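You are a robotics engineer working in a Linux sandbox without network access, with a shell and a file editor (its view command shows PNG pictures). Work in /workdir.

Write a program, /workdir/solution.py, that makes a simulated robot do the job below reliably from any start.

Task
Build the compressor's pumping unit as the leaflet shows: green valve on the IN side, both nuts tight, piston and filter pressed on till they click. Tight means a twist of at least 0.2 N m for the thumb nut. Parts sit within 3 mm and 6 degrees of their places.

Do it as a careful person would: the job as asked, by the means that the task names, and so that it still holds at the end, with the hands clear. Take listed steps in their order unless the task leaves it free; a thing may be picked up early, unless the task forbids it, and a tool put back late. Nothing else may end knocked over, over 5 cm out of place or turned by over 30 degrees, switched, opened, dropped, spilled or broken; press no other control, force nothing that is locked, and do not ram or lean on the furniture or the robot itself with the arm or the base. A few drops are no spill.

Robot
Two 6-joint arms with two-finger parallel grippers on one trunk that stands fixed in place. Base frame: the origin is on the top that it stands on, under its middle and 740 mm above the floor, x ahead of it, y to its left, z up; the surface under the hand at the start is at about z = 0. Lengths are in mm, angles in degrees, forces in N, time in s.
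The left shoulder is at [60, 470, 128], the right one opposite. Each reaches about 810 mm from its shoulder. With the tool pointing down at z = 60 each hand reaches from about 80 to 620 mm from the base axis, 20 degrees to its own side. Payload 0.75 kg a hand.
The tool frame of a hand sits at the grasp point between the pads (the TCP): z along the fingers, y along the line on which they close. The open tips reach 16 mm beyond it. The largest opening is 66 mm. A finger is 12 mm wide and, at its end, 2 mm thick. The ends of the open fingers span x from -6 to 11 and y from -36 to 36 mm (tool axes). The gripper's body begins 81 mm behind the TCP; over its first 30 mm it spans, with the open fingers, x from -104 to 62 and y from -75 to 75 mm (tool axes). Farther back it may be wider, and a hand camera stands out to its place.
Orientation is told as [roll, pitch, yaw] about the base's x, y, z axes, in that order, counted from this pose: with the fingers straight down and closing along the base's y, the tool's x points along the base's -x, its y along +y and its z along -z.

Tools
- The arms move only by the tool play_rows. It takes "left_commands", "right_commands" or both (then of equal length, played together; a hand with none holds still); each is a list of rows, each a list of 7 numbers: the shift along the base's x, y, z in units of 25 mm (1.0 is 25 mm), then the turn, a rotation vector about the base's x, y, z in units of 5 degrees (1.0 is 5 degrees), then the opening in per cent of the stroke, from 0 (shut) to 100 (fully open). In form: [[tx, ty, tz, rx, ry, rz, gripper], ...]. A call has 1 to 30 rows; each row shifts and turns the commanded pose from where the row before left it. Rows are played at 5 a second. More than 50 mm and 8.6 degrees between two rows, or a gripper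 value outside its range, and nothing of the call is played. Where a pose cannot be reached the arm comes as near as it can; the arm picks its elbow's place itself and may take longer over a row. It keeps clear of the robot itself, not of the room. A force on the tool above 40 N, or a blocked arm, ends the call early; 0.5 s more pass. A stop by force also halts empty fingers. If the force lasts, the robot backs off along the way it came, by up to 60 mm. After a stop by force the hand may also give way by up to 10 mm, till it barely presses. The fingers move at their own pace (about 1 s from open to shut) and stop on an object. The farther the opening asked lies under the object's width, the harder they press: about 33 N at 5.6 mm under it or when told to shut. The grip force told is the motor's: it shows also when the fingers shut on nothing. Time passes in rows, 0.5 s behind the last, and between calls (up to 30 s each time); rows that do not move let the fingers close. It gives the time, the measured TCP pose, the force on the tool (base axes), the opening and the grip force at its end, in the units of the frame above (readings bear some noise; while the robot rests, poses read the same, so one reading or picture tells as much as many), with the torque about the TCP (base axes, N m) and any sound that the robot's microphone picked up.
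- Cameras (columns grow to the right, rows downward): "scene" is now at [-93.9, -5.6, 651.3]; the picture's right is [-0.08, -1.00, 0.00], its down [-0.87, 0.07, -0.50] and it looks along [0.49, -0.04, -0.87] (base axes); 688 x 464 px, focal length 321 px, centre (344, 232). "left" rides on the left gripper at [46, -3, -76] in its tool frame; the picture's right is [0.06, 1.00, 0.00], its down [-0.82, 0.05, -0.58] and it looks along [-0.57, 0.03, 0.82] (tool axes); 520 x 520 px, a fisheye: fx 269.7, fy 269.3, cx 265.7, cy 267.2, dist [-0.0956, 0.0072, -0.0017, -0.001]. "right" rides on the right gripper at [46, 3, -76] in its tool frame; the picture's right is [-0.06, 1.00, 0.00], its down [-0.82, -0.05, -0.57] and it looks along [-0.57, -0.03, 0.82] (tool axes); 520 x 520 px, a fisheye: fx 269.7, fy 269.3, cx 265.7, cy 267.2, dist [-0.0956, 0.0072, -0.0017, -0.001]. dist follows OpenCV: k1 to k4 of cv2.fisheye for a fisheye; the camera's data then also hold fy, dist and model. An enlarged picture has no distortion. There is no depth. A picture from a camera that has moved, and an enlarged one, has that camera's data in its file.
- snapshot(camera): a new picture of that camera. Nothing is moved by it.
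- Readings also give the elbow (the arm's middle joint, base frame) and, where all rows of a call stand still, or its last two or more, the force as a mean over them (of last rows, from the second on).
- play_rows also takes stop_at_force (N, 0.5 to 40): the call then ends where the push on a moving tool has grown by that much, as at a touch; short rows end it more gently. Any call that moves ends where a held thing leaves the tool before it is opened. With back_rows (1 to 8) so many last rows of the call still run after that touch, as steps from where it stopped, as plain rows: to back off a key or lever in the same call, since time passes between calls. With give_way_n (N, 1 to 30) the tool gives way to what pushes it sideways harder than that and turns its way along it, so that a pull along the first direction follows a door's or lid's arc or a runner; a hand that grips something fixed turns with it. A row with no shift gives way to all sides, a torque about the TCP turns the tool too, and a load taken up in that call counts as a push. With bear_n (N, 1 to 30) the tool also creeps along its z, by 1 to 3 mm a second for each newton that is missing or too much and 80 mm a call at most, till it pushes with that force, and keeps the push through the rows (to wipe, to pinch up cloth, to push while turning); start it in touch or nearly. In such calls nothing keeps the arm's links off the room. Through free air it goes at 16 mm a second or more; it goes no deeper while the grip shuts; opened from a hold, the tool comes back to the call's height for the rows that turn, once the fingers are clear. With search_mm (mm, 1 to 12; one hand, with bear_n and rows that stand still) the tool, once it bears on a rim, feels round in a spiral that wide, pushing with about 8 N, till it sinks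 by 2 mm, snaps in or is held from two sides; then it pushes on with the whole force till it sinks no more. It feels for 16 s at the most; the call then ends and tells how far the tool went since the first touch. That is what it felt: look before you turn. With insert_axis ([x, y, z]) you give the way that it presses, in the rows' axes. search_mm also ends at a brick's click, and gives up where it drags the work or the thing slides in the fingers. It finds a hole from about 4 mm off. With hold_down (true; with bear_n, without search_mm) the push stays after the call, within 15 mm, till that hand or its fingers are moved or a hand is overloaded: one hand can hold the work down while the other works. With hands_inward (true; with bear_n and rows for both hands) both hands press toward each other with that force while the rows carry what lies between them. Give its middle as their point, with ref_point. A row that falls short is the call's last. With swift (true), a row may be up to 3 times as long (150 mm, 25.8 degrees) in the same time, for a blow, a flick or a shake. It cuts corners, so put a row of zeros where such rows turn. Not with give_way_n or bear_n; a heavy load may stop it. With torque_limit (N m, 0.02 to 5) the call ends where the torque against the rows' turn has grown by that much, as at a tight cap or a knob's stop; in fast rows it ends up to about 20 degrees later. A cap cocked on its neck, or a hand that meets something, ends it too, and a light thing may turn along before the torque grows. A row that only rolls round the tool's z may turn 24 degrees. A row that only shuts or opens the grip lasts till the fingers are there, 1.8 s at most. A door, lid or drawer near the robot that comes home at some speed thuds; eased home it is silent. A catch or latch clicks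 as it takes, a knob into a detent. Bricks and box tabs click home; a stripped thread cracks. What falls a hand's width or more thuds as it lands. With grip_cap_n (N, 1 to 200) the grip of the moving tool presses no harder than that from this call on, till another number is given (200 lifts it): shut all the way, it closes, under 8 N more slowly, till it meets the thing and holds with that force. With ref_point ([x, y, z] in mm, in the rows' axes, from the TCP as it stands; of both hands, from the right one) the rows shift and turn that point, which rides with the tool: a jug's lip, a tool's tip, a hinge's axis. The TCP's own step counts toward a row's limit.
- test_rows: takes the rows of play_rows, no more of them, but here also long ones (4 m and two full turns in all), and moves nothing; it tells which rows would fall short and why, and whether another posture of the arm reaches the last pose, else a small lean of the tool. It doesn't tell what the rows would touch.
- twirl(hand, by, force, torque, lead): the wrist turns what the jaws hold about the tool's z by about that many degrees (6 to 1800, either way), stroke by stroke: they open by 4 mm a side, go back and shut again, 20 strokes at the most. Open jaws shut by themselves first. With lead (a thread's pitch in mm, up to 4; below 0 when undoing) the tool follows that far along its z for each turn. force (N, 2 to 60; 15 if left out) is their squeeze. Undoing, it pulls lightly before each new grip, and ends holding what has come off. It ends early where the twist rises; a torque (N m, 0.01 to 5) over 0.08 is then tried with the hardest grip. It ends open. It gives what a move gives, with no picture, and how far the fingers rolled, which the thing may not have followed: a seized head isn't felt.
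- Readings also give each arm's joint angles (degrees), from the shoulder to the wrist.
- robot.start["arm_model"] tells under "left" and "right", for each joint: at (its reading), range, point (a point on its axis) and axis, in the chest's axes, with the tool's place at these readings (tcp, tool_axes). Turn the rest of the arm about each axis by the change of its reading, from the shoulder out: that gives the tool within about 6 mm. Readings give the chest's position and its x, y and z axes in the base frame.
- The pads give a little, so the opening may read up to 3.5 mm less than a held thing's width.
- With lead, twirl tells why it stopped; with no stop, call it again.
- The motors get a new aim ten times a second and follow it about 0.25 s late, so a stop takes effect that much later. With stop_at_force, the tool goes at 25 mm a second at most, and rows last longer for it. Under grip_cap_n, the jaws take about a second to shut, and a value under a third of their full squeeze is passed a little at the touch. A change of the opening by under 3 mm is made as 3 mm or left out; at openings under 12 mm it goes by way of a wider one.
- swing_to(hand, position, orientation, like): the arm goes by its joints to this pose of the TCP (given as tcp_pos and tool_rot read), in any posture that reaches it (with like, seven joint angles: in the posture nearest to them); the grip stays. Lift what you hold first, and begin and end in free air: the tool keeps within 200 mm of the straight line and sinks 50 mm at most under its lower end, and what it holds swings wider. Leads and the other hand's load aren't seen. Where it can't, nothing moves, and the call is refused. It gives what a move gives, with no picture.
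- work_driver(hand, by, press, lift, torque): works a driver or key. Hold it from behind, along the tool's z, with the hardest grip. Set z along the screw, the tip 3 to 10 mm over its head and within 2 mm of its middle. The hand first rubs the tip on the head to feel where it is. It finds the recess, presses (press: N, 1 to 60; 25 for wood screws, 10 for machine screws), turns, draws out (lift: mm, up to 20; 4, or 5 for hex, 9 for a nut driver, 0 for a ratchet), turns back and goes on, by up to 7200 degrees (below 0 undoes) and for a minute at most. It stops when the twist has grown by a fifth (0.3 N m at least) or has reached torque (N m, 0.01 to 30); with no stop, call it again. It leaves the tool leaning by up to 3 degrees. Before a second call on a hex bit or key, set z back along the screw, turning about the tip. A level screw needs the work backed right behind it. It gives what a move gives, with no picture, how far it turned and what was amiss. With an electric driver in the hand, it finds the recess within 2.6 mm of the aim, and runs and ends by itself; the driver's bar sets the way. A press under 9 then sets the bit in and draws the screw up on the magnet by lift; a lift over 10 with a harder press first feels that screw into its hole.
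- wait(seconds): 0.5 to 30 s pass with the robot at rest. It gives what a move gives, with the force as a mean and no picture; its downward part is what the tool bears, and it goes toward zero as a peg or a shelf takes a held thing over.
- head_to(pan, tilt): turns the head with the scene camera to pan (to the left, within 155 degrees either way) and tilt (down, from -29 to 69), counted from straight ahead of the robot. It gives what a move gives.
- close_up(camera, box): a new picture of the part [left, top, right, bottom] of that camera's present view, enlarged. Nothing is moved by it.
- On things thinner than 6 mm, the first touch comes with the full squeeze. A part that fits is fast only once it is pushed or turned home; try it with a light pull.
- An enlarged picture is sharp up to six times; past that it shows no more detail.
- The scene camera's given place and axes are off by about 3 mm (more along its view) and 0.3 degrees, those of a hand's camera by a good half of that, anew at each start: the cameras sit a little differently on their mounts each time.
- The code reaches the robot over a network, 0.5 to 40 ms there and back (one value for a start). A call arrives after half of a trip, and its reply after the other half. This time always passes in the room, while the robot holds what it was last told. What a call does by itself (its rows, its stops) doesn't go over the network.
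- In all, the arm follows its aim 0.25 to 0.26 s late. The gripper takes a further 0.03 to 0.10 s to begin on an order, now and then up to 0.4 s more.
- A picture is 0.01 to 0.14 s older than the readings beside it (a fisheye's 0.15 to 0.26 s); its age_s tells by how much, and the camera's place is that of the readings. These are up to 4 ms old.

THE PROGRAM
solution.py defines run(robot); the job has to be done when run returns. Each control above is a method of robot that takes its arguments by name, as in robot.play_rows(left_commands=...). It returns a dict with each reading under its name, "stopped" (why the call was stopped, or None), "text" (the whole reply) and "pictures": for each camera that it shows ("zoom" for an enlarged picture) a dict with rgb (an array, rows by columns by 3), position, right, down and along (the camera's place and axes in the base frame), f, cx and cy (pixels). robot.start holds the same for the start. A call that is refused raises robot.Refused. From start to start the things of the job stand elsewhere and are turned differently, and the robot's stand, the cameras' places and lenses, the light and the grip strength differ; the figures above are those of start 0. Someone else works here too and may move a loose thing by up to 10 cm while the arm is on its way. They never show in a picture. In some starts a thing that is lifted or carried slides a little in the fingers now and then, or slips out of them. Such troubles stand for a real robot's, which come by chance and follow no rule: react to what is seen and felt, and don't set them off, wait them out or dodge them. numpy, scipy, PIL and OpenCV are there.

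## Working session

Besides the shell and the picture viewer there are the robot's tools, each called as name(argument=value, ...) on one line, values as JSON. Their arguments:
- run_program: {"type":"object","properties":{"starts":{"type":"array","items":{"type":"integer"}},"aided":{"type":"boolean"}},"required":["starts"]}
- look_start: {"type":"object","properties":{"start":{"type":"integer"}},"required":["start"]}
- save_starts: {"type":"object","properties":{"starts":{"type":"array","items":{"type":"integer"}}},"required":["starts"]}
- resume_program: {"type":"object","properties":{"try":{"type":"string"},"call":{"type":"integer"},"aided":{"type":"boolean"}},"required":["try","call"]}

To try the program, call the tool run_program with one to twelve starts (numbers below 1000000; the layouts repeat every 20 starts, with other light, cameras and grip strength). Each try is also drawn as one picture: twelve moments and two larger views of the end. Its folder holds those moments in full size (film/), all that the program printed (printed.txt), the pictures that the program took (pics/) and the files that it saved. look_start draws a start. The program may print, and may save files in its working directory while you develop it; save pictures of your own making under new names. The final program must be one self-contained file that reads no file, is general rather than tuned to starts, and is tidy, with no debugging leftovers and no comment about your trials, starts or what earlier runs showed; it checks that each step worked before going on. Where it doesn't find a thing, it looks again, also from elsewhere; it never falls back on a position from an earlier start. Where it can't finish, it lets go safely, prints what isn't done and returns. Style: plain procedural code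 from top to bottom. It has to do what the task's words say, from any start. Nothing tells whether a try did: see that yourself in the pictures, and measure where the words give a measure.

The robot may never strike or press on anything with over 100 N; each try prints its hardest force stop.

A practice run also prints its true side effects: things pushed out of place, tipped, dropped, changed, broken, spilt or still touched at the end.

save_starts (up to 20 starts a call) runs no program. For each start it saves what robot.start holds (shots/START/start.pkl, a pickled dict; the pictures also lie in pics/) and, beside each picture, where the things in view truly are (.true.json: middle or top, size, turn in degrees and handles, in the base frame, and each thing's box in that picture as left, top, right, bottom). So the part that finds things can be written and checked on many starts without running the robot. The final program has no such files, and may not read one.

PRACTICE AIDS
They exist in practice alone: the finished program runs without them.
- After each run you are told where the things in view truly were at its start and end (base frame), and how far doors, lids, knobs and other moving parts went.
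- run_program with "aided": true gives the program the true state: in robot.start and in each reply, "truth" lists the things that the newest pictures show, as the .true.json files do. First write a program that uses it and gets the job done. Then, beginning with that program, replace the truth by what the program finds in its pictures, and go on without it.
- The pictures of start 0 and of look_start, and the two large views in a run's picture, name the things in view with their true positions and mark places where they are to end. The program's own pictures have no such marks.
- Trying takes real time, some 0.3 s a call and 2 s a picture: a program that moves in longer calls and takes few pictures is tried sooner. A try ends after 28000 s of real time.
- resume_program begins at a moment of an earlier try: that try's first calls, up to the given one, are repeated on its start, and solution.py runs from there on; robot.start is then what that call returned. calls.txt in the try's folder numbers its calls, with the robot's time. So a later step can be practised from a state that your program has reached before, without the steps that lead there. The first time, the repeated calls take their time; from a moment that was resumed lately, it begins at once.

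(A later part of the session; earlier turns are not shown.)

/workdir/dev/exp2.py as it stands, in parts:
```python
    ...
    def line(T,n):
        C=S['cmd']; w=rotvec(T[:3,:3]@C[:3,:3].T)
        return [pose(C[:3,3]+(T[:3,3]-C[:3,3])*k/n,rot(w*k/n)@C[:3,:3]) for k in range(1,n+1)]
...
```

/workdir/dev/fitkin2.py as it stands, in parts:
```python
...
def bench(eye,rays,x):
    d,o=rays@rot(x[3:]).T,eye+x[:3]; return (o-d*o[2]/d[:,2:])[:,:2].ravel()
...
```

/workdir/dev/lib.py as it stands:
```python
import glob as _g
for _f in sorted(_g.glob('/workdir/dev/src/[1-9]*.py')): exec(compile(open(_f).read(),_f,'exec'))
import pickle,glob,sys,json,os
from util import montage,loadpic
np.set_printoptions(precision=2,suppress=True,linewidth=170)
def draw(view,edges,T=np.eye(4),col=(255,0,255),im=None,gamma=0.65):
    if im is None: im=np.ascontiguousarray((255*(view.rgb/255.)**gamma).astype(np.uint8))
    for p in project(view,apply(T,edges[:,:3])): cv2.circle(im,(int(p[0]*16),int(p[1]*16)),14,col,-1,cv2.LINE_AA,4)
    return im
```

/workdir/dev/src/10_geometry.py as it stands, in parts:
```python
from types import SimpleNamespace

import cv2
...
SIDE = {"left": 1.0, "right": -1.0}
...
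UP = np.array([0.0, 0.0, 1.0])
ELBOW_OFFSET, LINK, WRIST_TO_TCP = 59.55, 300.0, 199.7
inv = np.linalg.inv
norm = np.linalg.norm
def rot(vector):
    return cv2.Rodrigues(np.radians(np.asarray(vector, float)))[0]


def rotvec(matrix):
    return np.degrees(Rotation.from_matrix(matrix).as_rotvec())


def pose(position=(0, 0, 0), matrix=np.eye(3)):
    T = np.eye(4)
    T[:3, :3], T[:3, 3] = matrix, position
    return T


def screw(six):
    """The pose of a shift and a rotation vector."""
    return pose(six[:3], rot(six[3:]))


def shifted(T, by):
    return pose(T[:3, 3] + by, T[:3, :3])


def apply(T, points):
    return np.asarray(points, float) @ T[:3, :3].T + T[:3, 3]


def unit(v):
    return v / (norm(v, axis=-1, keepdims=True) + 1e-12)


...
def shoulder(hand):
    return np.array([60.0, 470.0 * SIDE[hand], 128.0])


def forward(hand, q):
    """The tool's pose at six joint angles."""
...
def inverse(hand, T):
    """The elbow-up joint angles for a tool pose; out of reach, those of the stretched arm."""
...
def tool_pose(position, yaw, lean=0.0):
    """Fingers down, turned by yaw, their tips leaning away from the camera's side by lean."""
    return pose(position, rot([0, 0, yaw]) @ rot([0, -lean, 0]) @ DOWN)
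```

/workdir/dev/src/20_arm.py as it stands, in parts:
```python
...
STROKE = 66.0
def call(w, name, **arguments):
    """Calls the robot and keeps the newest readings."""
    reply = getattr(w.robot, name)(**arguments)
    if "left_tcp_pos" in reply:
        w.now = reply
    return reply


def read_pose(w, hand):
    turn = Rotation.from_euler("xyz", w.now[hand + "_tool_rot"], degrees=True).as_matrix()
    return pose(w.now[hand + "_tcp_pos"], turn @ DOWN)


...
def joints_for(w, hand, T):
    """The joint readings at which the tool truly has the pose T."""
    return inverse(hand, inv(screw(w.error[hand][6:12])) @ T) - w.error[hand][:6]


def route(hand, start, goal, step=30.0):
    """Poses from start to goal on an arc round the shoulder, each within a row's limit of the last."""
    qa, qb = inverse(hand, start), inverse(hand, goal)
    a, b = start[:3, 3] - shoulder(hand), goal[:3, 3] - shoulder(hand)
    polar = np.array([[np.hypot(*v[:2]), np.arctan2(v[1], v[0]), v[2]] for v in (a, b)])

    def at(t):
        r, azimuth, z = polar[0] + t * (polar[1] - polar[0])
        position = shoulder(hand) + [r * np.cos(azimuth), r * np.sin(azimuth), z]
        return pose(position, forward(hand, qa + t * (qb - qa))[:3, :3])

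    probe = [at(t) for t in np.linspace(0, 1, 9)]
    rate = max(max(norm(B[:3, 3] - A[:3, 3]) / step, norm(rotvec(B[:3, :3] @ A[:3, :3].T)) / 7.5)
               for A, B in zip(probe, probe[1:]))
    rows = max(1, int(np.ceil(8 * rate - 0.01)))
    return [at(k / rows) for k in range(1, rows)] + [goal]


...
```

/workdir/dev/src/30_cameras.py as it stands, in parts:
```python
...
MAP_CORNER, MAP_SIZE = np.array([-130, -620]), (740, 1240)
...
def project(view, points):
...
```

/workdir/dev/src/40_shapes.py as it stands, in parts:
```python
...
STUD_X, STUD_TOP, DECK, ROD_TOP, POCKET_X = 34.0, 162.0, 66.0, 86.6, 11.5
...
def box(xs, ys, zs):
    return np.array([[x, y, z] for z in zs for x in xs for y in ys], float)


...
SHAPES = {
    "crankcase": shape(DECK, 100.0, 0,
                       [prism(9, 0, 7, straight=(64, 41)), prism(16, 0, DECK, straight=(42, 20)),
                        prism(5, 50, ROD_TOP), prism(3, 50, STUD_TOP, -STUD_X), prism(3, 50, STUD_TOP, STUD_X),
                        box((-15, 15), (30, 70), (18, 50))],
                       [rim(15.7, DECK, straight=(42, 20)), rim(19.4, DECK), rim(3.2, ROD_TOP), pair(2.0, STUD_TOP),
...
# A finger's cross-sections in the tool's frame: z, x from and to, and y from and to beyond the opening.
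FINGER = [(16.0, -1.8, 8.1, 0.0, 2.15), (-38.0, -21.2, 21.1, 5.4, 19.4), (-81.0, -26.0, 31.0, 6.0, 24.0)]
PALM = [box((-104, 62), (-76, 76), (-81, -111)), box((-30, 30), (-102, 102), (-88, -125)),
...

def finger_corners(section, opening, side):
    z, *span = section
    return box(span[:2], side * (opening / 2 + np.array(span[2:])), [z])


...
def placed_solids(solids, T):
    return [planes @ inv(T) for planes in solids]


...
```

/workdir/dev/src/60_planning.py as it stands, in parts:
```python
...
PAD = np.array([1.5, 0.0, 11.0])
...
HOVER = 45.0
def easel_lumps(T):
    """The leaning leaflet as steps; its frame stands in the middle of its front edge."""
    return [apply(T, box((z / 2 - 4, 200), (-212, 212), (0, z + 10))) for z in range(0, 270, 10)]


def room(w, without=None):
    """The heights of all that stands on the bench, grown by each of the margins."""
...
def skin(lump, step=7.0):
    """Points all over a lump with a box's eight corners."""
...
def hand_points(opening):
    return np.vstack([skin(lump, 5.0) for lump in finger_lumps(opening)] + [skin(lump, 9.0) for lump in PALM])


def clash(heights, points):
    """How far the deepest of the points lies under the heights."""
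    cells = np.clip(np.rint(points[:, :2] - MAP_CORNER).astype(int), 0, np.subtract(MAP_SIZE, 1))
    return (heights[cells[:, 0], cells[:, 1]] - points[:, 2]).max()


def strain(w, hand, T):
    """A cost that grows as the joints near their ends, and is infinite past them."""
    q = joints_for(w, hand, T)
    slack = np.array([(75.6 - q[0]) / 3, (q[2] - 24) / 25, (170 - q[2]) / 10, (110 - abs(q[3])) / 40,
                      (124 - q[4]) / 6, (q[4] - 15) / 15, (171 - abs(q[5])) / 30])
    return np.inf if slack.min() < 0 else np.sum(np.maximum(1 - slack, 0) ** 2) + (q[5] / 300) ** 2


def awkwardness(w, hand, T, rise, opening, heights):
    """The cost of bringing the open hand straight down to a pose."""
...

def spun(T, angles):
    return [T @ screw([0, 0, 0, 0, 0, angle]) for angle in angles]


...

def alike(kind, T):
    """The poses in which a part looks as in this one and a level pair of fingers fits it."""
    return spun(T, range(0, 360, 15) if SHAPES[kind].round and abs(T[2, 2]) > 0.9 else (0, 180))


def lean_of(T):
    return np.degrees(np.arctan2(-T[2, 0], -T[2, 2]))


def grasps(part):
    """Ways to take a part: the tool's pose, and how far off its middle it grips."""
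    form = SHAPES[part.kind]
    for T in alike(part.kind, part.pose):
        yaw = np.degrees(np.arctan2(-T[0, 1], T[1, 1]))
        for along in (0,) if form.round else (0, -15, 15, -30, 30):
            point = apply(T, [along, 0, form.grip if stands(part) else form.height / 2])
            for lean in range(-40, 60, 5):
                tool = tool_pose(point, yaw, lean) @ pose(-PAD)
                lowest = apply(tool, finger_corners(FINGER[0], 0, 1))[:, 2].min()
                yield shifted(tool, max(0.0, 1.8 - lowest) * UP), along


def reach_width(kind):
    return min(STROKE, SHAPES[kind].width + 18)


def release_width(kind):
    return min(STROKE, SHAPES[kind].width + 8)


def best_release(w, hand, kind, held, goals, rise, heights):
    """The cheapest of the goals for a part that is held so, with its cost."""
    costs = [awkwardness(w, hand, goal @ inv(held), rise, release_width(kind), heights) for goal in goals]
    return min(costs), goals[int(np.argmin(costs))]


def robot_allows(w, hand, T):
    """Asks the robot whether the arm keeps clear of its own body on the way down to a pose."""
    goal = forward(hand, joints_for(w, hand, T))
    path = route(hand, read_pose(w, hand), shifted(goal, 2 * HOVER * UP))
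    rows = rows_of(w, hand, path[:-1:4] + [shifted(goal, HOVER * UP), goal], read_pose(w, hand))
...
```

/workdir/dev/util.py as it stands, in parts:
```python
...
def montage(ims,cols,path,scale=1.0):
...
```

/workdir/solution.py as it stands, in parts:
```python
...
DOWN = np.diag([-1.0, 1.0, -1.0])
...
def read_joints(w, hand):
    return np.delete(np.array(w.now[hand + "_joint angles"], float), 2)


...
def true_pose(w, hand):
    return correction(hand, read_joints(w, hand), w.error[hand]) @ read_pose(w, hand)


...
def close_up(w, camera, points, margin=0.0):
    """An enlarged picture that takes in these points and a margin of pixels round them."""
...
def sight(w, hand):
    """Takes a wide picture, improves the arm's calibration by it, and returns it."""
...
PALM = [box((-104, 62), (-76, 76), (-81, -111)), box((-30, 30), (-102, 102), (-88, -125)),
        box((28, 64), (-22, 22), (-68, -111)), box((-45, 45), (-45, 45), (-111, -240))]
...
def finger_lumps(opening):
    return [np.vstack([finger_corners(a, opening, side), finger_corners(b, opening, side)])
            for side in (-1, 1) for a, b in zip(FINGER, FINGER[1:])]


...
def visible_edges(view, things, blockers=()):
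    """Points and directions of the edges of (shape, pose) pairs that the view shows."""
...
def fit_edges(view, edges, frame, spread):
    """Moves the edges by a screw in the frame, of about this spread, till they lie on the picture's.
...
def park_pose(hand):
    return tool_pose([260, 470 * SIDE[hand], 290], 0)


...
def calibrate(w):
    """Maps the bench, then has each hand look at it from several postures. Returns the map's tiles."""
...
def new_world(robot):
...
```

```bash
cd /workdir/dev; python3 - <<'E'
p='src/10_geometry.py'; s=open(p).read()
s=s.replace("from types import SimpleNamespace\n","from functools import cache\nfrom types import SimpleNamespace\n")
open(p,'w').write(s)
p='src/20_arm.py'; s=open(p).read()
a=s.index("def route(");
s=s[:a]+'''def wrist_of(hand, T):
    return T[:3, 3] - WRIST_TO_TCP * T[:3, 2] - shoulder(hand)


def route(hand, start, goal, step=30.0):
    """Poses from start to goal, the wrist on an arc round the shoulder, each within a row's limit of the last."""
    qa, qb = inverse(hand, start), inverse(hand, goal)
    polar = np.array([[np.hypot(x, y), np.arctan2(y, x), T[2, 3]]
                      for T in (start, goal) for x, y, _ in [wrist_of(hand, T)]])

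    def at(t):
        r, azimuth, z = polar[0] + t * (polar[1] - polar[0])
        R = forward(hand, qa + t * (qb - qa))[:3, :3]
        x, y, _ = shoulder(hand) + [r * np.cos(azimuth), r * np.sin(azimuth), 0] + WRIST_TO_TCP * R[:, 2]
        return pose([x, y, z], R)

    probe = [at(t) for t in np.linspace(0, 1, 9)]
    rate = max(max(norm(B[:3, 3] - A[:3, 3]) / step, norm(rotvec(B[:3, :3] @ A[:3, :3].T)) / 7.5)
               for A, B in zip(probe, probe[1:]))
    rows = max(1, int(np.ceil(8 * rate - 0.01)))
    return [at(k / rows) for k in range(1, rows)] + [goal]


def rows_of(w, hand, path):
    """The rows that step from each pose of a path to the next."""
    return [[*map(float, np.r_[(B[:3, 3] - A[:3, 3]) / 25, rotvec(B[:3, :3] @ A[:3, :3].T) / 5]),
             100.0 * w.opening[hand] / STROKE] for A, B in zip(path, path[1:])]


def play(w, hand, path, rest=0, **options):
    """Plays a path, then rows that stand still. Returns the reply."""
    rows = rows_of(w, hand, path + path[-1:] * rest)
    for first in range(0, len(rows), 30):
        reply = call(w, "play_rows", **{hand + "_commands": rows[first:first + 30]}, **options)
        if reply["stopped"]:
            break
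    return reply


def move(w, hand, *goals, step=30.0, rest=0, **options):
    """Moves the tool through true poses."""
    path = [read_pose(w, hand)]
    for goal in goals:
        path += route(hand, path[-1], forward(hand, joints_for(w, hand, goal)), step)
    return play(w, hand, path, rest, **options)


def set_opening(w, hand, width, **options):
    w.opening[hand] = float(np.clip(width, 0, STROKE))
    return play(w, hand, [np.eye(4)], rest=1, **options)


'''
open(p,'w').write(s)
p='src/60_planning.py'; s=open(p).read()
a=s.index("def spun(")
s=s[:a]+'''def alike(kind, T):
    """The poses in which a part looks as in this one, with its y axis level."""
    step = 15 if SHAPES[kind].round and abs(T[2, 2]) > 0.9 else 180
    return [T @ screw([0, 0, 0, 0, 0, angle]) for angle in range(0, 360, step)]


def resting(kind, x, y, heading, tip=0):
    """A part's pose on the bench with its middle over x, y: standing, or tipped about its y axis."""
    form, R = SHAPES[kind], rot([0, 0, heading]) @ rot([0, tip, 0])
    lowest = (np.vstack(form.lumps) @ R[2]).min()
    return pose([x, y, -lowest] - R[:, 2] * [form.height / 2, form.height / 2, 0], R)


def lean_of(T):
    return np.degrees(np.arctan2(-T[2, 0], -T[2, 2]))


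def grasps(kind, T):
    """Ways to take a part: the tool's pose, the part's pose in the tool, the opening and a cost."""
    form, stands = SHAPES[kind], T[2, 2] > 0.9
    if form.round:
        styles = [(0, 0, form.width, 0.0)] + [(0, 90, form.height, 1.0)] * int(abs(T[2, 2]) < 0.5)
    else:
        styles = [(along, twist, form.width, (along / 18) ** 2 + abs(twist) / 1.5)
                  for along in (0, -15, 15, -30, 30) for twist in (0, -8, 8, -16, 16)]
    for frame in alike(kind, T):
        for along, twist, width, cost in styles:
            point = apply(frame, [along, 0, form.grip if stands else form.height / 2])
            yaw, opening = np.degrees(np.arctan2(-frame[0, 1], frame[1, 1])) + twist, min(STROKE, width + 18)
            for lean in range(-40, 60, 5):
                tool = tool_pose(point, yaw, lean) @ pose(-PAD)
                lowest = apply(tool, finger_corners(FINGER[0], 0, 1))[:, 2].min()
                tool = shifted(tool, max(0.0, 1.8 - lowest) * UP)
                yield tool, inv(tool) @ frame, opening, cost + (lean / 35) ** 2


def fingers_clear(kind, held, opening):
    """Whether the open hand keeps off the part itself."""
    points = apply(inv(held), hand_points(opening))
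    return all((points @ planes[:, :3].T + planes[:, 3]).max(1).min() > 1.2 for planes in SHAPES[kind].solids)


def best_release(w, hand, held, opening, goals, rise, heights):
    """The cost of the cheapest goal for a part that is held so, and that goal."""
    tools = [goal @ inv(held) for goal in goals]
    costs = [awkwardness(w, hand, T, rise, opening - 10, heights) + (lean_of(T) / 25) ** 2 for T in tools]
    return min(costs), goals[int(np.argmin(costs))]


def robot_allows(w, hand, T):
    """Asks the robot whether the arm keeps clear of its own body on the way down to a pose."""
    start, goal = read_pose(w, hand), forward(hand, joints_for(w, hand, T))
    high = [within_reach(hand, pose([*P[:2, 3], 200], P[:3, :3])) for P in (start, goal)]
    rows = rows_of(w, hand, [start, high[0], *route(hand, *high)[2::4], high[1], shifted(goal, HOVER * UP), goal])
    return hand + " hand would fall short" not in call(w, "test_rows", **{hand + "_commands": rows})


def within_reach(hand, T):
    """The pose, drawn in toward the shoulder as far as the arm needs."""
    wrist = wrist_of(hand, T)
    excess = np.hypot(*wrist[:2]) - np.sqrt(597.0 ** 2 - wrist[2] ** 2)
    return shifted(T, -max(excess, 0.0) * unit(wrist * [1, 1, 0]))


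def free_spots(w, part, hand, heights):
    """A few clear places on the bench for a part, from which this hand takes it with ease."""
    clearance = cv2.distanceTransform((heights[1.5] == 0).astype(np.uint8), cv2.DIST_L2, 3)
    spots = []
    for x, y in np.mgrid[170:421:25, -350:351:25].reshape(2, -1).T:
        free = clearance[x - MAP_CORNER[0], y - MAP_CORNER[1]] - SHAPES[part.kind].length / 2
        cost = strain(w, hand, tool_pose([x, y, 90], -60 * SIDE[hand]))
        if free > 22 and cost < np.inf:
            spots.append((cost + (40 / free) ** 2 + norm([x, y] - part.pose[:2, 3]) / 300, x, y))
    chosen = []
    for cost, x, y in sorted(spots):
        if all(np.hypot(x - a, y - b) > 70 for _, a, b in chosen):
            chosen.append((cost, x, y))
    return chosen[:8]


def plan_move(w, part, seat):
    """The best next move for a part: onto its seat, or to a better place on the bench. None if there is none."""
    kind, heights = part.kind, room(w, part)
    seats, rise = alike(kind, seat), STUD_TOP + 20 - seat[2, 3]
    easy = [(best_release(w, hand, held, opening, seats, rise, heights)[0] + cost, hand) for hand in SIDE
            for tool, held, opening, cost in grasps(kind, resting(kind, 0, 0, 0)) if cost < 1 and tool[1, 1] > 0.999]
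    least, mounter = min(easy)
    spots, onwards = free_spots(w, part, mounter, heights), {}

    def onward(hand, held, opening):
        cost, goal = best_release(w, hand, held, opening, seats, rise, heights)
        options = [(cost, goal, True)]
        for tip in (0,) if part.pose[2, 2] > 0.9 else (0, 90, -90):
            for spot_cost, x, y in spots:
                spot_cost += least + 2.5 + abs(tip) / 8
                if spot_cost < min(option[0] for option in options):
                    goals = [resting(kind, x, y, heading, tip) for heading in range(0, 360, 15)]
                    cost, goal = best_release(w, hand, held, opening, goals, HOVER, heights)
                    options.append((spot_cost + cost / 2, goal, False))
        return min(options, key=lambda option: option[0])

    picks = [SimpleNamespace(hand=hand, tool=tool, held=held, opening=opening,
                             cost=cost + awkwardness(w, hand, tool, HOVER, opening, heights))
             for tool, held, opening, cost in grasps(kind, part.pose) for hand in SIDE]
    picks = sorted((pick for pick in picks if pick.cost < np.inf), key=lambda pick: pick.cost)
    for _ in range(40):
        best, best_total = None, np.inf
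        for pick in picks:
            if pick.cost + least - 1 < best_total:
                key = (pick.hand, *np.round(pick.held[:3], 2).ravel())
                if key not in onwards:
                    clear = fingers_clear(kind, pick.held, pick.opening)
                    onwards[key] = onward(pick.hand, pick.held, pick.opening) if clear else (np.inf, None, False)
                cost, pick.goal, pick.final = onwards[key]
                if pick.cost + cost < best_total:
                    best, best_total = pick, pick.cost + cost
        if best is None or robot_allows(w, best.hand, best.tool):
            return best
        picks = [pick for pick in picks if pick is not best]
    return None


'''
open(p,'w').write(s)
E
cat > truthw.py <<'E'
KIND={'cylinder liner':'liner','finned cylinder':'finned cylinder','valve plate':'valve plate','inlet valve':'green valve','outlet valve':'red valve','cylinder head':'head','black spacer':'spacer','piston':'piston','thumb nut':'nut','intake filter':'filter'}
CRANK={10:(230,-120),12:(180,-20),18:(230,-120)}
EASEL={10:(540,-100,-88),12:(500,-70,-92),16:(490,-20,-90),18:(540,-130,-88)}
def parts_from_truth(w,truth,layout=None):
    w.parts=[]; c=CRANK.get(layout); e=EASEL.get(layout)
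    for t in truth:
        if t['name']=='pump crankcase': c=t['centre'][:2]
        if t['name']=='leaflet': e=(*t['centre'][:2],t['yaw'])
        if t['name'] in KIND:
            k=KIND[t['name']]; lying=45<t['tilt']<135
            w.parts.append(SimpleNamespace(kind=k,pose=resting(k,*t['centre'][:2],t['yaw']+(FILTER_TURN if lying else 0),90 if lying else 0),place='bench'))
    w.crankcase=SimpleNamespace(kind='crankcase',pose=pose([c[0]-10,c[1],0],rot([0,0,-90])),place='pump'); w.parts.append(w.crankcase)
    w.furniture=easel_lumps(pose([*e[:2],0],rot([0,0,e[2]+90]))@pose([-97,0,0]))
FILTER_TURN=0
E
python3 - <<'E'
import pickle
L=pickle.load(open('layouts.pkl','rb'))
print([t for t in L[0] if 'filter' in t['name']],[t for t in L[2] if 'filter' in t['name']])
E
cat > tplan.py <<'E'
from lib import *
import time
exec(open('truthw.py').read())
L=pickle.load(open('layouts.pkl','rb'))
def robot_allows(w,h,T): return True
import lib; lib.robot_allows=robot_allows
STEPS=[('piston',0,72),('liner',0,62),('finned cylinder',0,66),('valve plate',0,112),('green valve',-11.5,116),('red valve',11.5,116),('head',0,122),('spacer',-34,146),('spacer',34,146),('nut',-34,154),('nut',34,154),('filter',0,146)]
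for s in map(int,sys.argv[1:]):
    w=SimpleNamespace(error={h:np.zeros(18) for h in SIDE}); parts_from_truth(w,L[s],s); out=[]; t0=time.time()
    for k,x,z in STEPS:
        part=[p for p in w.parts if p.kind==k and p.place=='bench'][0]; seat=w.crankcase.pose@pose([x,0,z]); o=k[:3]+':'
        for i in range(4):
            p=plan_move(w,part,seat)
            if p is None: o+='NONE'; break
            o+='%s%d/%d%s'%(p.hand[0].upper(),round(lean_of(p.tool)),round(lean_of(p.goal@inv(p.held))),'!' if p.cost>4 else '')
            part.pose=p.goal
            if p.final: break
            o+='>'
        part.pose=seat; part.place='pump'; out.append(o)
    print(s,' '.join(out),'%.0fs'%(time.time()-t0),flush=True)
E
(python3 tplan.py 0 1 2 3 4 5 6 7 8 9 > /tmp/a.txt 2>&1 & python3 tplan.py 10 11 12 13 14 15 16 17 18 19 > /tmp/b.txt 2>&1; wait); cat /tmp/a.txt /tmp/b.txt
```

```text
[{'name': 'intake filter', 'centre': [203.0, -82.0, 15.0], 'size': [31.0, 31.0, 44.0], 'yaw': -14.0, 'tilt': 89, 'foot_top_z': [0.0, 31.0], 'box': [100, 25, 160, 78]}] [{'name': 'intake filter', 'centre': [94.0, 28.0, 15.0], 'size': [31.0, 31.0, 44.0], 'yaw': 36.0, 'tilt': 89, 'foot_top_z': [0.0, 31.0], 'box': [212, -1, 232, 4]}]
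0 pis:L0/0 lin:L5/5 fin:L5/5 val:R15/15 gre:R-20/-20 red:R10/10 hea:R15/15 spa:R25/25 spa:R5/5 nut:R20/20 nut:L5/5 fil:R15/-75 8s
1 pis:L0/0 lin:L-15/-15 fin:L0/0 val:L0/0 gre:R-25/-25 red:R-20/-20 hea:L10/10 spa:R25/25 spa:L0/0 nut:L5/5 nut:R10/10 fil:R55/-35 11s
2 pis:L0/0 lin:L0/0 fin:L0/0 val:L-30/-30 gre:R-25/-25 red:R-20/-20 hea:R-25/-25 spa:R25/25 spa:L10/10 nut:R25/25 nut:R10/10 fil:L35/-55 8s
3 pis:L0/0 lin:L0/0 fin:L0/0 val:L0/0 gre:L-25/-25 red:R-20/-20 hea:R20/20 spa:R25/25 spa:R10/10 nut:L0/0 nut:L10/10 fil:R0/0>R0/0>R0/0>R0/0> 17s
4 pis:L25/25 lin:L-25/-25 fin:NONE val:NONE gre:R-25/-25 red:NONE hea:NONE spa:L50/50 spa:NONE nut:L15/15 nut:R-20/-20 fil:R0/0>R0/0>R0/0>R0/0> 11s
5 pis:L0/0 lin:L-15/-15 fin:L5/5 val:L25/25 gre:L-15/-15 red:R-20/-20 hea:R-40/-40 spa:R0/0 spa:R0/0 nut:R0/0 nut:R0/0 fil:R-20/-20>R0/0>R-30/60>R0/0 14s
6 pis:L0/0 lin:L5/5 fin:L5/5 val:L15/15 gre:R0/0 red:R-5/-5 hea:R0/0 spa:R0/0 spa:R-10/-10 nut:R0/0 nut:R0/0 fil:R10/10>R0/0>R-25/65 13s
7 pis:L-5/-5 lin:L10/10 fin:L10/10 val:L5/5 gre:L10/10 red:L-30/-30 hea:R-15/-15 spa:R5/5 spa:R5/5 nut:R5/5 nut:R-5/-5 fil:R-40/-40>R-25/65 10s
8 pis:L0/0 lin:L5/5 fin:L5/5 val:L0/0 gre:R-15/-15 red:L-15/-15 hea:R15/15 spa:R20/20 spa:R-10/-10 nut:R20/20 nut:R5/5 fil:L0/0>L-30/60>L5/5 11s
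9 pis:R0/0 lin:L15/15 fin:L15/15 val:R15/15 gre:R-5/-5 red:R-5/-5 hea:R-40/-40! spa:R-20/-20 spa:R-10/-10 nut:R35/35 nut:R0/0 fil:R50/-40 9s
10 pis:L30/30 lin:L25/25 fin:R0/0 val:L25/25 gre:R0/0 red:R0/0 hea:R0/0 spa:R0/0 spa:R-10/-10 nut:R-5/-5 nut:R0/0 fil:NONE 7s
11 pis:L0/0 lin:L10/10 fin:L10/10 val:L0/0 gre:R-15/-15 red:L5/5 hea:R15/15 spa:L0/0 spa:R5/5 nut:R20/20 nut:R5/5 fil:R30/-60 7s
12 pis:L15/15 lin:L15/15 fin:L40/40! val:R15/15 gre:R-15/-15 red:R10/10 hea:R15/15 spa:R-10/-10 spa:R-5/-5 nut:NONE nut:R-40/-40 fil:R5/5>R0/0>R0/0>R-40/50 19s
13 pis:R-10/-10 lin:L0/0 fin:L0/0 val:L0/0 gre:R10/10 red:L5/5 hea:R-5/-5 spa:R-30/-30 spa:R0/0 nut:R15/15 nut:R-15/-15 fil:R-40/50 10s
14 pis:L0/0 lin:L5/5 fin:L5/5 val:L0/0 gre:L10/10 red:R10/10 hea:R15/15 spa:R20/20 spa:R5/5 nut:R20/20 nut:R5/5 fil:L40/-50 9s
15 pis:L0/0 lin:L0/0 fin:L0/0 val:L35/35! gre:R5/5 red:R5/5 hea:L5/5 spa:R20/20 spa:R0/0 nut:NONE nut:R0/0 fil:R-40/50 9s
16 pis:L15/15 lin:R10/10 fin:L20/20 val:L45/45! gre:R10/10 red:R10/10 hea:R15/15 spa:R-20/-20 spa:R-10/-10 nut:R-10/-10 nut:R55/55 fil:NONE 6s
17 pis:L0/0 lin:L15/15 fin:L0/0 val:L0/0 gre:L-10/-10 red:L0/0 hea:R20/20 spa:L0/0 spa:R10/10 nut:R25/25 nut:L10/10 fil:R55/-35 9s
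18 pis:R0/0 lin:L30/30 fin:L30/30! val:L25/25 gre:R0/0 red:R0/0 hea:R0/0 spa:R5/5 spa:R0/0 nut:R0/0 nut:R0/0 fil:R55/-35! 6s
19 pis:L15/15 lin:L15/15 fin:L45/45! val:L20/20 gre:R10/10 red:R10/10 hea:NONE spa:R10/10 spa:R-15/-15 nut:R-10/-10 nut:R-40/-40 fil:R30/-60 10s
```

```bash
cd /workdir
cat > dev/exp7.py <<'E'
import pickle
def run(robot):
    w=new_world(robot); tiles=calibrate(w); V=[]
    h='right'
    pts=np.vstack(PALM+finger_lumps(66))
    for p,R in (([170,-60,330],rot([0,0,90])@rot([0,-75,0])@DOWN),([170,-60,330],rot([0,-35,0])@rot([0,0,90])@rot([0,-90,0])@rot([0,0,0])@DOWN@rot([0,0,0])),([170,-60,330],rot([0,0,90])@rot([0,-80,0])@DOWN@rot([0,0,60])),([170,-60,330],rot([0,0,90])@rot([0,-80,0])@DOWN@rot([0,0,-40]))):
        r=move(w,h,pose(p,R),rest=2); print(r['stopped'],read_joints(w,h))
        T=true_pose(w,h); V.append((close_up(w,'scene',apply(T,pts),5),T))
    pickle.dump(V,open('log.pkl','wb'))
E
cat dev/src/[1-9]*.py dev/exp7.py > solution.py
```

```text
(no output)
```

run_program(starts=[1], aided=true)

```text
start 1: the program ran to its end; ended at 72 s after 42 calls; force stops 0; side effects: none; picture: runs/016_start1/film.png
truly, at the start (base frame, mm): cylinder liner middle [87.0, 198.0, 25.0], turned -176.0 degrees; finned cylinder middle [393.0, 225.0, 23.0], turned -110.0 degrees; valve plate middle [258.0, 354.0, 5.0], turned 2.0 degrees; inlet valve middle [202.0, -225.0, 10.0], turned 93.0 degrees; outlet valve middle [391.0, -127.0, 10.0], turned -68.0 degrees; cylinder head middle [420.0, -8.0, 18.0], turned 176.0 degrees; black spacer middle [432.0, -102.0, 4.0], turned -64.0 degrees; black spacer middle [387.0, 61.0, 4.0], turned 120.0 degrees; piston middle [423.0, 367.0, 14.0], turned 152.0 degrees; thumb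 nut middle [298.0, -59.0, 7.0], turned 39.0 degrees; thumb nut middle [374.0, -171.0, 7.0], turned -155.0 degrees; intake filter middle [337.0, -260.0, 15.0], turned 168.0 degrees; pump crankcase middle [280.0, 80.0, 81.0], turned -90.0 degrees; leaflet middle [605.0, 98.0, 133.0], turned -97.0 degrees
truly, at the end (base frame, mm): cylinder liner middle [87.0, 198.0, 25.0], turned -176.0 degrees; finned cylinder middle [393.0, 225.0, 23.0], turned -110.0 degrees; valve plate middle [258.0, 354.0, 5.0], turned 2.0 degrees; inlet valve middle [202.0, -225.0, 10.0], turned 93.0 degrees; outlet valve middle [391.0, -127.0, 10.0], turned -68.0 degrees; cylinder head middle [420.0, -8.0, 18.0], turned 176.0 degrees; black spacer middle [432.0, -102.0, 4.0], turned -64.0 degrees; black spacer middle [387.0, 61.0, 4.0], turned 120.0 degrees; piston middle [423.0, 367.0, 14.0], turned 152.0 degrees; thumb nut middle [298.0, -59.0, 7.0], turned 39.0 degrees; thumb nut middle [374.0, -171.0, 7.0], turned -155.0 degrees; intake filter middle [337.0, -260.0, 15.0], turned 168.0 degrees; pressure gauge middle [240.0, 723.0, 43.0], turned -90.0 degrees; pump crankcase middle [280.0, 80.0, 81.0], turned -90.0 degrees; regulator bonnet middle [355.0, 720.0, 32.0], turned -90.0 degrees; wooden stand middle [240.0, 775.0, 11.0], turned -90.0 degrees
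None [ 61.9 -22.1 120.4  77.5  29.3 -82.6]
None [  61.8  -20.1  129.6  124.2   34.8 -162.8]
None [ 62.1 -21.  124.6  93.2  28.  -37.4]
None [  60.8  -21.3  122.1   87.6   31.4 -132.6]
```

```bash
cd /workdir/dev; cat > t1.py <<'E'
from lib import *
V=pickle.load(open(sorted(glob.glob('../runs/016*/log.pkl'))[-1],'rb'))
ims=[]
for v,T in V:
    im=np.ascontiguousarray((255*(v.rgb/255.)**.45).astype(np.uint8))
    print(apply(inv(T),v.pose[:3,3]))
    for lump,c in zip(PALM+finger_lumps(66),[(255,0,0),(0,255,0),(0,128,255),(255,255,0),(255,0,255),(0,255,255)]+[(255,0,255)]*4):
        P=project(v,apply(T,lump))
        for a in range(8):
            for b in (1,2,4):
                if not a&b: cv2.line(im,tuple(int(x) for x in P[a]),tuple(int(x) for x in P[a|b]),c,1,cv2.LINE_AA)
    ims.append(im)
montage(ims,2,'/tmp/m.png')
E
python3 t1.py
```

```text
[-321.15  261.91  -13.94]
[-413.24   36.03   59.63]
[ 69.64 422.67  -8.35]
[-417.06   -5.56    4.96]
```

View /tmp/m.png

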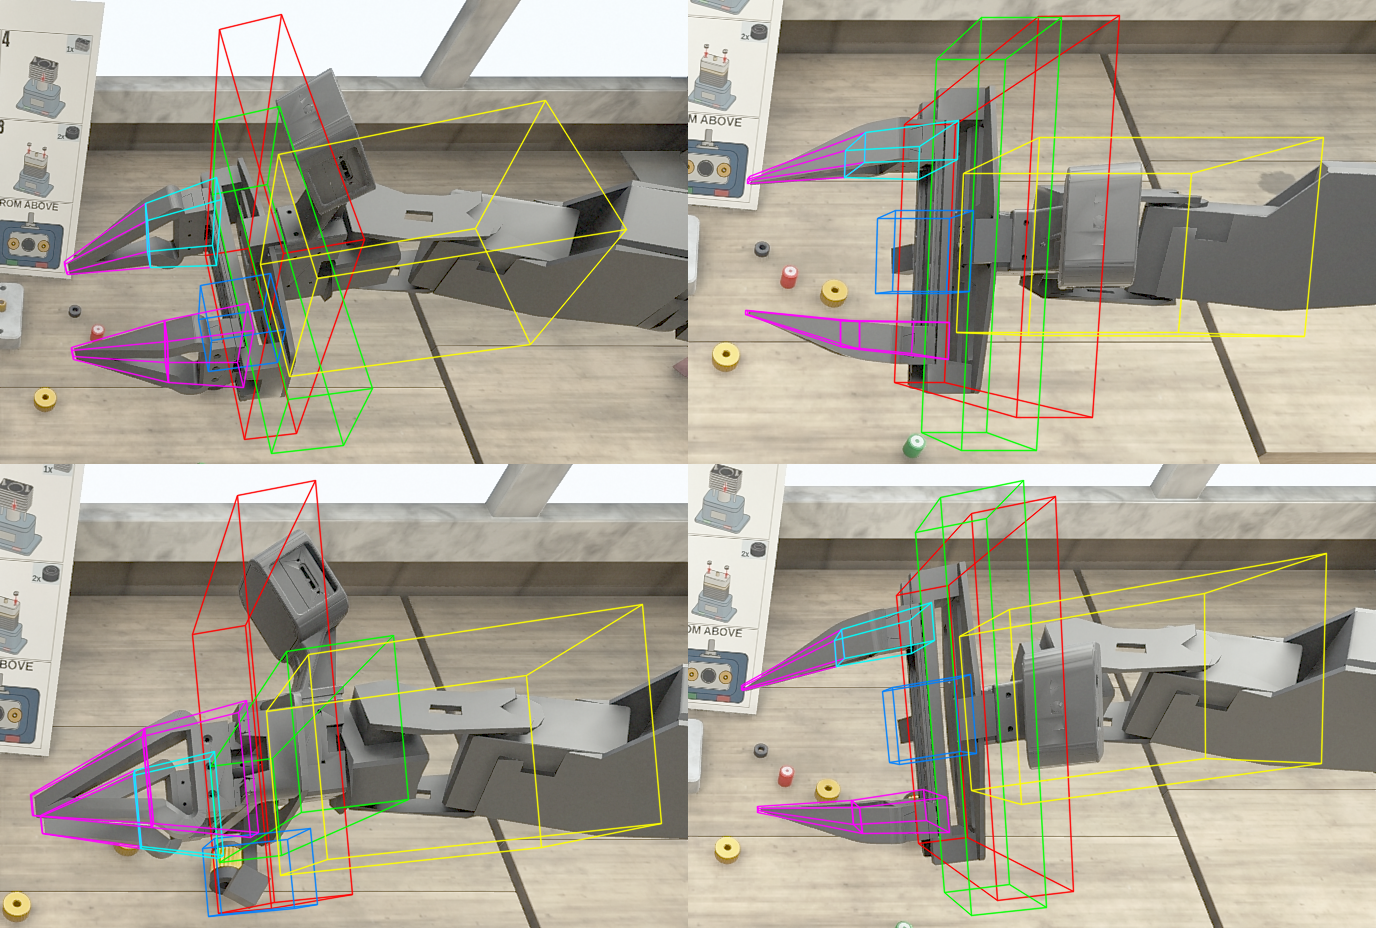

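```bash
cd /workdir/dev; python3 - <<'E'
p='src/40_shapes.py'; s=open(p).read()
a=s.index("FINGER = ["); b=s.index("def finger_corners")
s=s[:a]+'''FINGER = [(16.0, -1.8, 8.1, 0.0, 2.15), (-38.0, -21.2, 21.1, 5.4, 19.4), (-54.0, -26.0, 30.0, 6.0, 27.0),
          (-81.0, -26.0, 31.0, 4.0, 27.0)]
PALM = [box((-28, 34), (-75, 75), (-80, -112)), box((-108, -28), (-24, 24), (-95, -140)),
        box((34, 63), (-14, 14), (-72, -100)), box((-36, 36), (-36, 36), (-112, -240))]


'''+s[b:]
open(p,'w').write(s)
p='src/60_planning.py'; s=open(p).read()
s=s.replace("range(-40, 60, 5)","range(-45, 60, 5)").replace("abs(tip) / 8","abs(tip) / 4")
open(p,'w').write(s)
E
cat > src/70_handling.py <<'E'
# ---------------------------------------------------------------- handling


class Setback(Exception):
    """A step did not go as planned."""


def must(reply):
    if reply["stopped"]:
        raise Setback(reply["stopped"])
    return reply


def corners_of(kind, T):
    return apply(T, np.vstack(SHAPES[kind].lumps))


def travel(w, hand, goal, load=None):
    """Lifts the hand, carries it over all that stands in the way, and lowers it onto the goal."""
    heights, start = room(w)[11.0], true_pose(w, hand)
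    points = hand_points(round(w.now[hand + "_opening"]))
    if load:
        form = SHAPES[load.kind]
        bounds = box(*np.outer([form.length, form.width], [-0.5, 0.5]), (0, form.height))
        points = np.vstack([points, apply(load.held, skin(bounds))])
    for z in np.arange(max(start[2, 3], goal[2, 3]), 420, 15):
        first, last = (within_reach(hand, pose([*T[:2, 3], z], T[:3, :3])) for T in (start, goal))
        if all(clash(heights, apply(T, points)) < -12 for T in [first, *route(hand, first, last, 15)]):
            break
    for _ in range(3):
        if true_pose(w, hand)[2, 3] < z - 8:
            must(move(w, hand, shifted(first, 5 * UP), step=25))
    must(move(w, hand, last, step=40))
    must(move(w, hand, goal, step=20, rest=2))


def lower(w, hand, goal, stages, **options):
    """Comes straight down to a pose through these heights over it; each stage mends the last one's miss."""
    for height in stages:
        reply = move(w, hand, shifted(goal, height * UP), step=5, rest=1, **options)
        log('  lower', height, true_pose(w, hand)[:3, 3] - goal[:3, 3] - height * UP, rotvec(true_pose(w, hand)[:3, :3] @ goal[:3, :3].T), w.now[hand + '_ft_force'], reply['stopped'])
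        if reply["stopped"]:
            break
    return reply


def others_solids(w, *skipped):
    return [planes for part in w.parts if all(part is not other for other in skipped)
            for planes in placed_solids(SHAPES[part.kind].solids, part.pose)]


def locate(w, hand, part):
    """Measures a part on the bench with the hand's camera. Returns the motion of its pose."""
    view = close_up(w, hand, corners_of(part.kind, part.pose), 16)
    form, frame = SHAPES[part.kind], pose(apply(part.pose, [0, 0, SHAPES[part.kind].height / 2]))
    total, turns = np.eye(4), not (form.round and abs(part.pose[2, 2]) > 0.9)
    for spread in ([4, 4, 0.5, 0, 0, 4 * turns], [1, 1, 0.5, 0, 0, turns]):
        edges = visible_edges(view, [(form, total @ part.pose)], others_solids(w, part))
        motion, share = fit_edges(view, edges, total @ frame, spread)
        total = motion @ total
    log('  locate', part.kind, (total @ part.pose - part.pose)[:3, 3], round(share, 2)); keep(view, edges, motion)
    if share < 0.55:
        raise Setback("the %s is not where it was" % part.kind)
    return total


def check_hold(w, hand, part):
    """Measures how the part sits in the fingers."""
    part.pose = true_pose(w, hand) @ part.held
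    view = close_up(w, hand, corners_of(part.kind, part.pose), 16)
    before = part.held
    for spread in ([2, 0.6, 2, 1, 3, 2 * (not SHAPES[part.kind].round)], [0.7, 0.3, 0.7, 0.5, 1, not SHAPES[part.kind].round]):
        edges = visible_edges(view, [(SHAPES[part.kind], view.tool @ part.held)])
        motion, share = fit_edges(view, edges, view.tool @ pose(PAD), spread)
        part.held = inv(view.tool) @ motion @ view.tool @ part.held
    log('  hold', (part.held - before)[:3, 3], rotvec(part.held[:3, :3] @ before[:3, :3].T), round(share, 2), w.now[hand + '_opening']); keep(view, edges, motion)
    if share < 0.5:
        raise Setback("the %s is not held as it should be" % part.kind)


def pick_up(w, part, plan):
    hand = plan.hand
    w.opening[hand] = plan.opening
    travel(w, hand, shifted(plan.tool, HOVER * UP))
    sight(w, hand)
    motion = locate(w, hand, part)
    part.pose, grasp = motion @ part.pose, motion @ plan.tool
    must(lower(w, hand, grasp, (28, 14, 4, 0), stop_at_force=14))
    set_opening(w, hand, 0)
    part.held, part.place = inv(true_pose(w, hand)) @ grasp @ plan.held, "hand"
    log('  gripped', w.now[hand + '_opening'], w.now[hand + '_grip_force'], true_pose(w, hand)[:3, 3] - grasp[:3, 3])
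    must(move(w, hand, shifted(grasp, HOVER * UP), step=10, rest=2))
    check_hold(w, hand, part)


def pump_things(w):
    return [(SHAPES[part.kind], part.pose) for part in w.parts if part.place == "pump"]


def locate_pump(w, hand, load=None):
    """Measures the pump as it stands with the hand's camera."""
    view = close_up(w, hand, apply(w.crankcase.pose, box((-50, 50), (-30, 30), (DECK, STUD_TOP))))
    blockers = placed_solids(SHAPES[load.kind].solids, view.tool @ load.held) if load else []
    edges = visible_edges(view, [(SHAPES["crankcase"], w.crankcase.pose)], others_solids(w, w.crankcase, load) + blockers)
    motion, share = fit_edges(view, edges, w.crankcase.pose @ pose([0, 0, 110]), w.pump_spread)
    log('  pump', (motion @ w.crankcase.pose @ pose([0, 0, 110]) - w.crankcase.pose @ pose([0, 0, 110]))[:3, 3], rotvec(motion[:3, :3]), round(share, 2), len(edges)); keep(view, edges, motion)
    if share > 0.6:
        for part in w.parts:
            if part.place == "pump":
                part.pose = motion @ part.pose
        w.pump_spread = [1, 1, 0.5, 0, 0, 0.3]


def put_on(w, hand, part, plan, step):
    seat = inv(w.crankcase.pose) @ plan.goal
    travel(w, hand, shifted(plan.goal @ inv(part.held), (STUD_TOP + 20 - step.z) * UP), part)
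    sight(w, hand)
    check_hold(w, hand, part)
    locate_pump(w, hand, part)
    goal = w.crankcase.pose @ seat @ inv(part.held)
    entry = step.entry - step.z
    must(lower(w, hand, goal, (entry + 12, entry + 6, entry + 2.5)))
    lower(w, hand, goal, [*np.arange(entry - 6, 5, -25), -3], stop_at_force=12)
    log('  foot at', apply(inv(w.crankcase.pose), (true_pose(w, hand) @ part.held)[:3, 3]), [l for l in w.now['text'].split('\n') if 'sound' in l or 'hear' in l])
    if step.kind in ('piston', 'filter'):
        r = play(w, hand, [np.eye(4)], rest=10, bear_n=28, insert_axis=[0, 0, -1]) if 0 else lower(w, hand, goal, [-15], stop_at_force=30)
        log('  foot at', apply(inv(w.crankcase.pose), (true_pose(w, hand) @ part.held)[:3, 3]), {k: v for k, v in r.items() if k not in w.robot.start and k != 'truth'})
    set_opening(w, hand, plan.opening - 10)
    part.pose, part.place = w.crankcase.pose @ seat, "pump"
    must(move(w, hand, shifted(goal, (STUD_TOP + 25 - step.z) * UP), step=15, rest=2))


def set_down(w, hand, part, plan):
    goal = plan.goal @ inv(part.held)
    travel(w, hand, shifted(goal, HOVER * UP), part)
    check_hold(w, hand, part)
    goal = plan.goal @ inv(part.held)
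    lower(w, hand, goal, (20, 6, -1), stop_at_force=8)
    set_opening(w, hand, plan.opening)
    part.pose, part.place = plan.goal, "bench"
    must(move(w, hand, shifted(goal, HOVER * UP), step=10))


E
cat > harness.py <<'E'
import pickle,os,time
np.set_printoptions(precision=1,suppress=True,linewidth=200)
_K=[0]; _W=[None]
def log(*a):
    print(*a)
def keep(view,edges,motion=np.eye(4)):
    im=np.ascontiguousarray((255*(view.rgb/255.)**.65).astype(np.uint8))
    if len(edges):
        for p in project(view,apply(motion,edges[:,:3])): cv2.circle(im,(int(p[0]*16),int(p[1]*16)),14,(255,0,255),-1,cv2.LINE_AA,4)
    cv2.putText(im,str(_K[0]),(5,25),0,.9,(255,255,255),2)
    cv2.imwrite('fit%03d.jpg'%_K[0],im[...,::-1]); print('   [fit %d]'%_K[0]); _K[0]+=1
_call=call; _N=[0]
def call(w,name,**a):
    _N[0]+=1; _W[0]=w
    return _call(w,name,**a)
def checkpoint(w,tag):
    r=w.robot; w.robot=None; now=w.now; w.now={k:v for k,v in now.items() if k!='pictures'}
    for ss in w.sightings.values():
        for s in ss: s.view.rgb=None; s.view.__dict__.pop('smooth',None); s.view.__dict__.pop('level',None)
    for v in w.wide.values():
        if v.rgb is None: v.rgb=np.zeros((520,520,3),np.uint8)
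    pickle.dump((w,_N[0]),open('cp_%s.pkl'%tag,'wb')); w.robot=r; w.now=now
    print('== checkpoint',tag,'call',_N[0],'t',now['clock'])
def restore(robot,path):
    w,n=pickle.load(open(path,'rb')); w.robot=robot; _N[0]=n
    if 'left_tcp_pos' in robot.start: w.now=robot.start
    return w
E
cat > exp8.py <<'E'
STEPS=[SimpleNamespace(kind=k,x=x,z=z,entry=e) for k,x,z,e in [('piston',0,70,ROD_TOP),('liner',0,62,100),('finned cylinder',0,66,STUD_TOP),('valve plate',0,112,STUD_TOP),('green valve',-11.5,116,122),('red valve',11.5,116,122),('head',0,122,STUD_TOP),('spacer',-34,146,STUD_TOP),('spacer',34,146,STUD_TOP),('nut',-34,154,STUD_TOP),('nut',34,154,STUD_TOP),('filter',0,146,158)]]
def run(robot):
    w=new_world(robot); tiles=calibrate(w)
    parts_from_truth(w,robot.start['truth']); w.pump_spread=[4,4,1,0,0,1]; w.busy=None
    checkpoint(w,'cal')
    for i,step in enumerate(STEPS[:4]):
        part=[p for p in w.parts if p.kind==step.kind and p.place=='bench'][0]
        while part.place!='pump':
            plan=plan_move(w,part,w.crankcase.pose@pose([step.x,0,step.z]))
            print(step.kind,plan.hand,lean_of(plan.tool),plan.final)
            if w.busy not in (None,plan.hand): travel(w,w.busy,park_pose(w.busy))
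            w.busy=plan.hand
            pick_up(w,part,plan)
            put_on(w,plan.hand,part,plan,step) if plan.final else set_down(w,plan.hand,part,plan)
        checkpoint(w,str(i))
    travel(w,w.busy,park_pose(w.busy))
E
cat > build.sh <<'E'
#!/bin/bash
cd /workdir; cat dev/src/[1-8]*.py dev/harness.py dev/truthw.py dev/$1 > solution.py; python3 -m py_compile solution.py
E
chmod +x build.sh; sed -i 's/^FILTER_TURN=0/FILTER_TURN=180/' truthw.py; sed -i "s/_g.glob('\/workdir\/dev\/src\/\[1-9\]\*.py')/_g.glob('\/workdir\/dev\/src\/[1-8]*.py')/" lib.py; ./build.sh exp8.py
```

```text
(no output)
```

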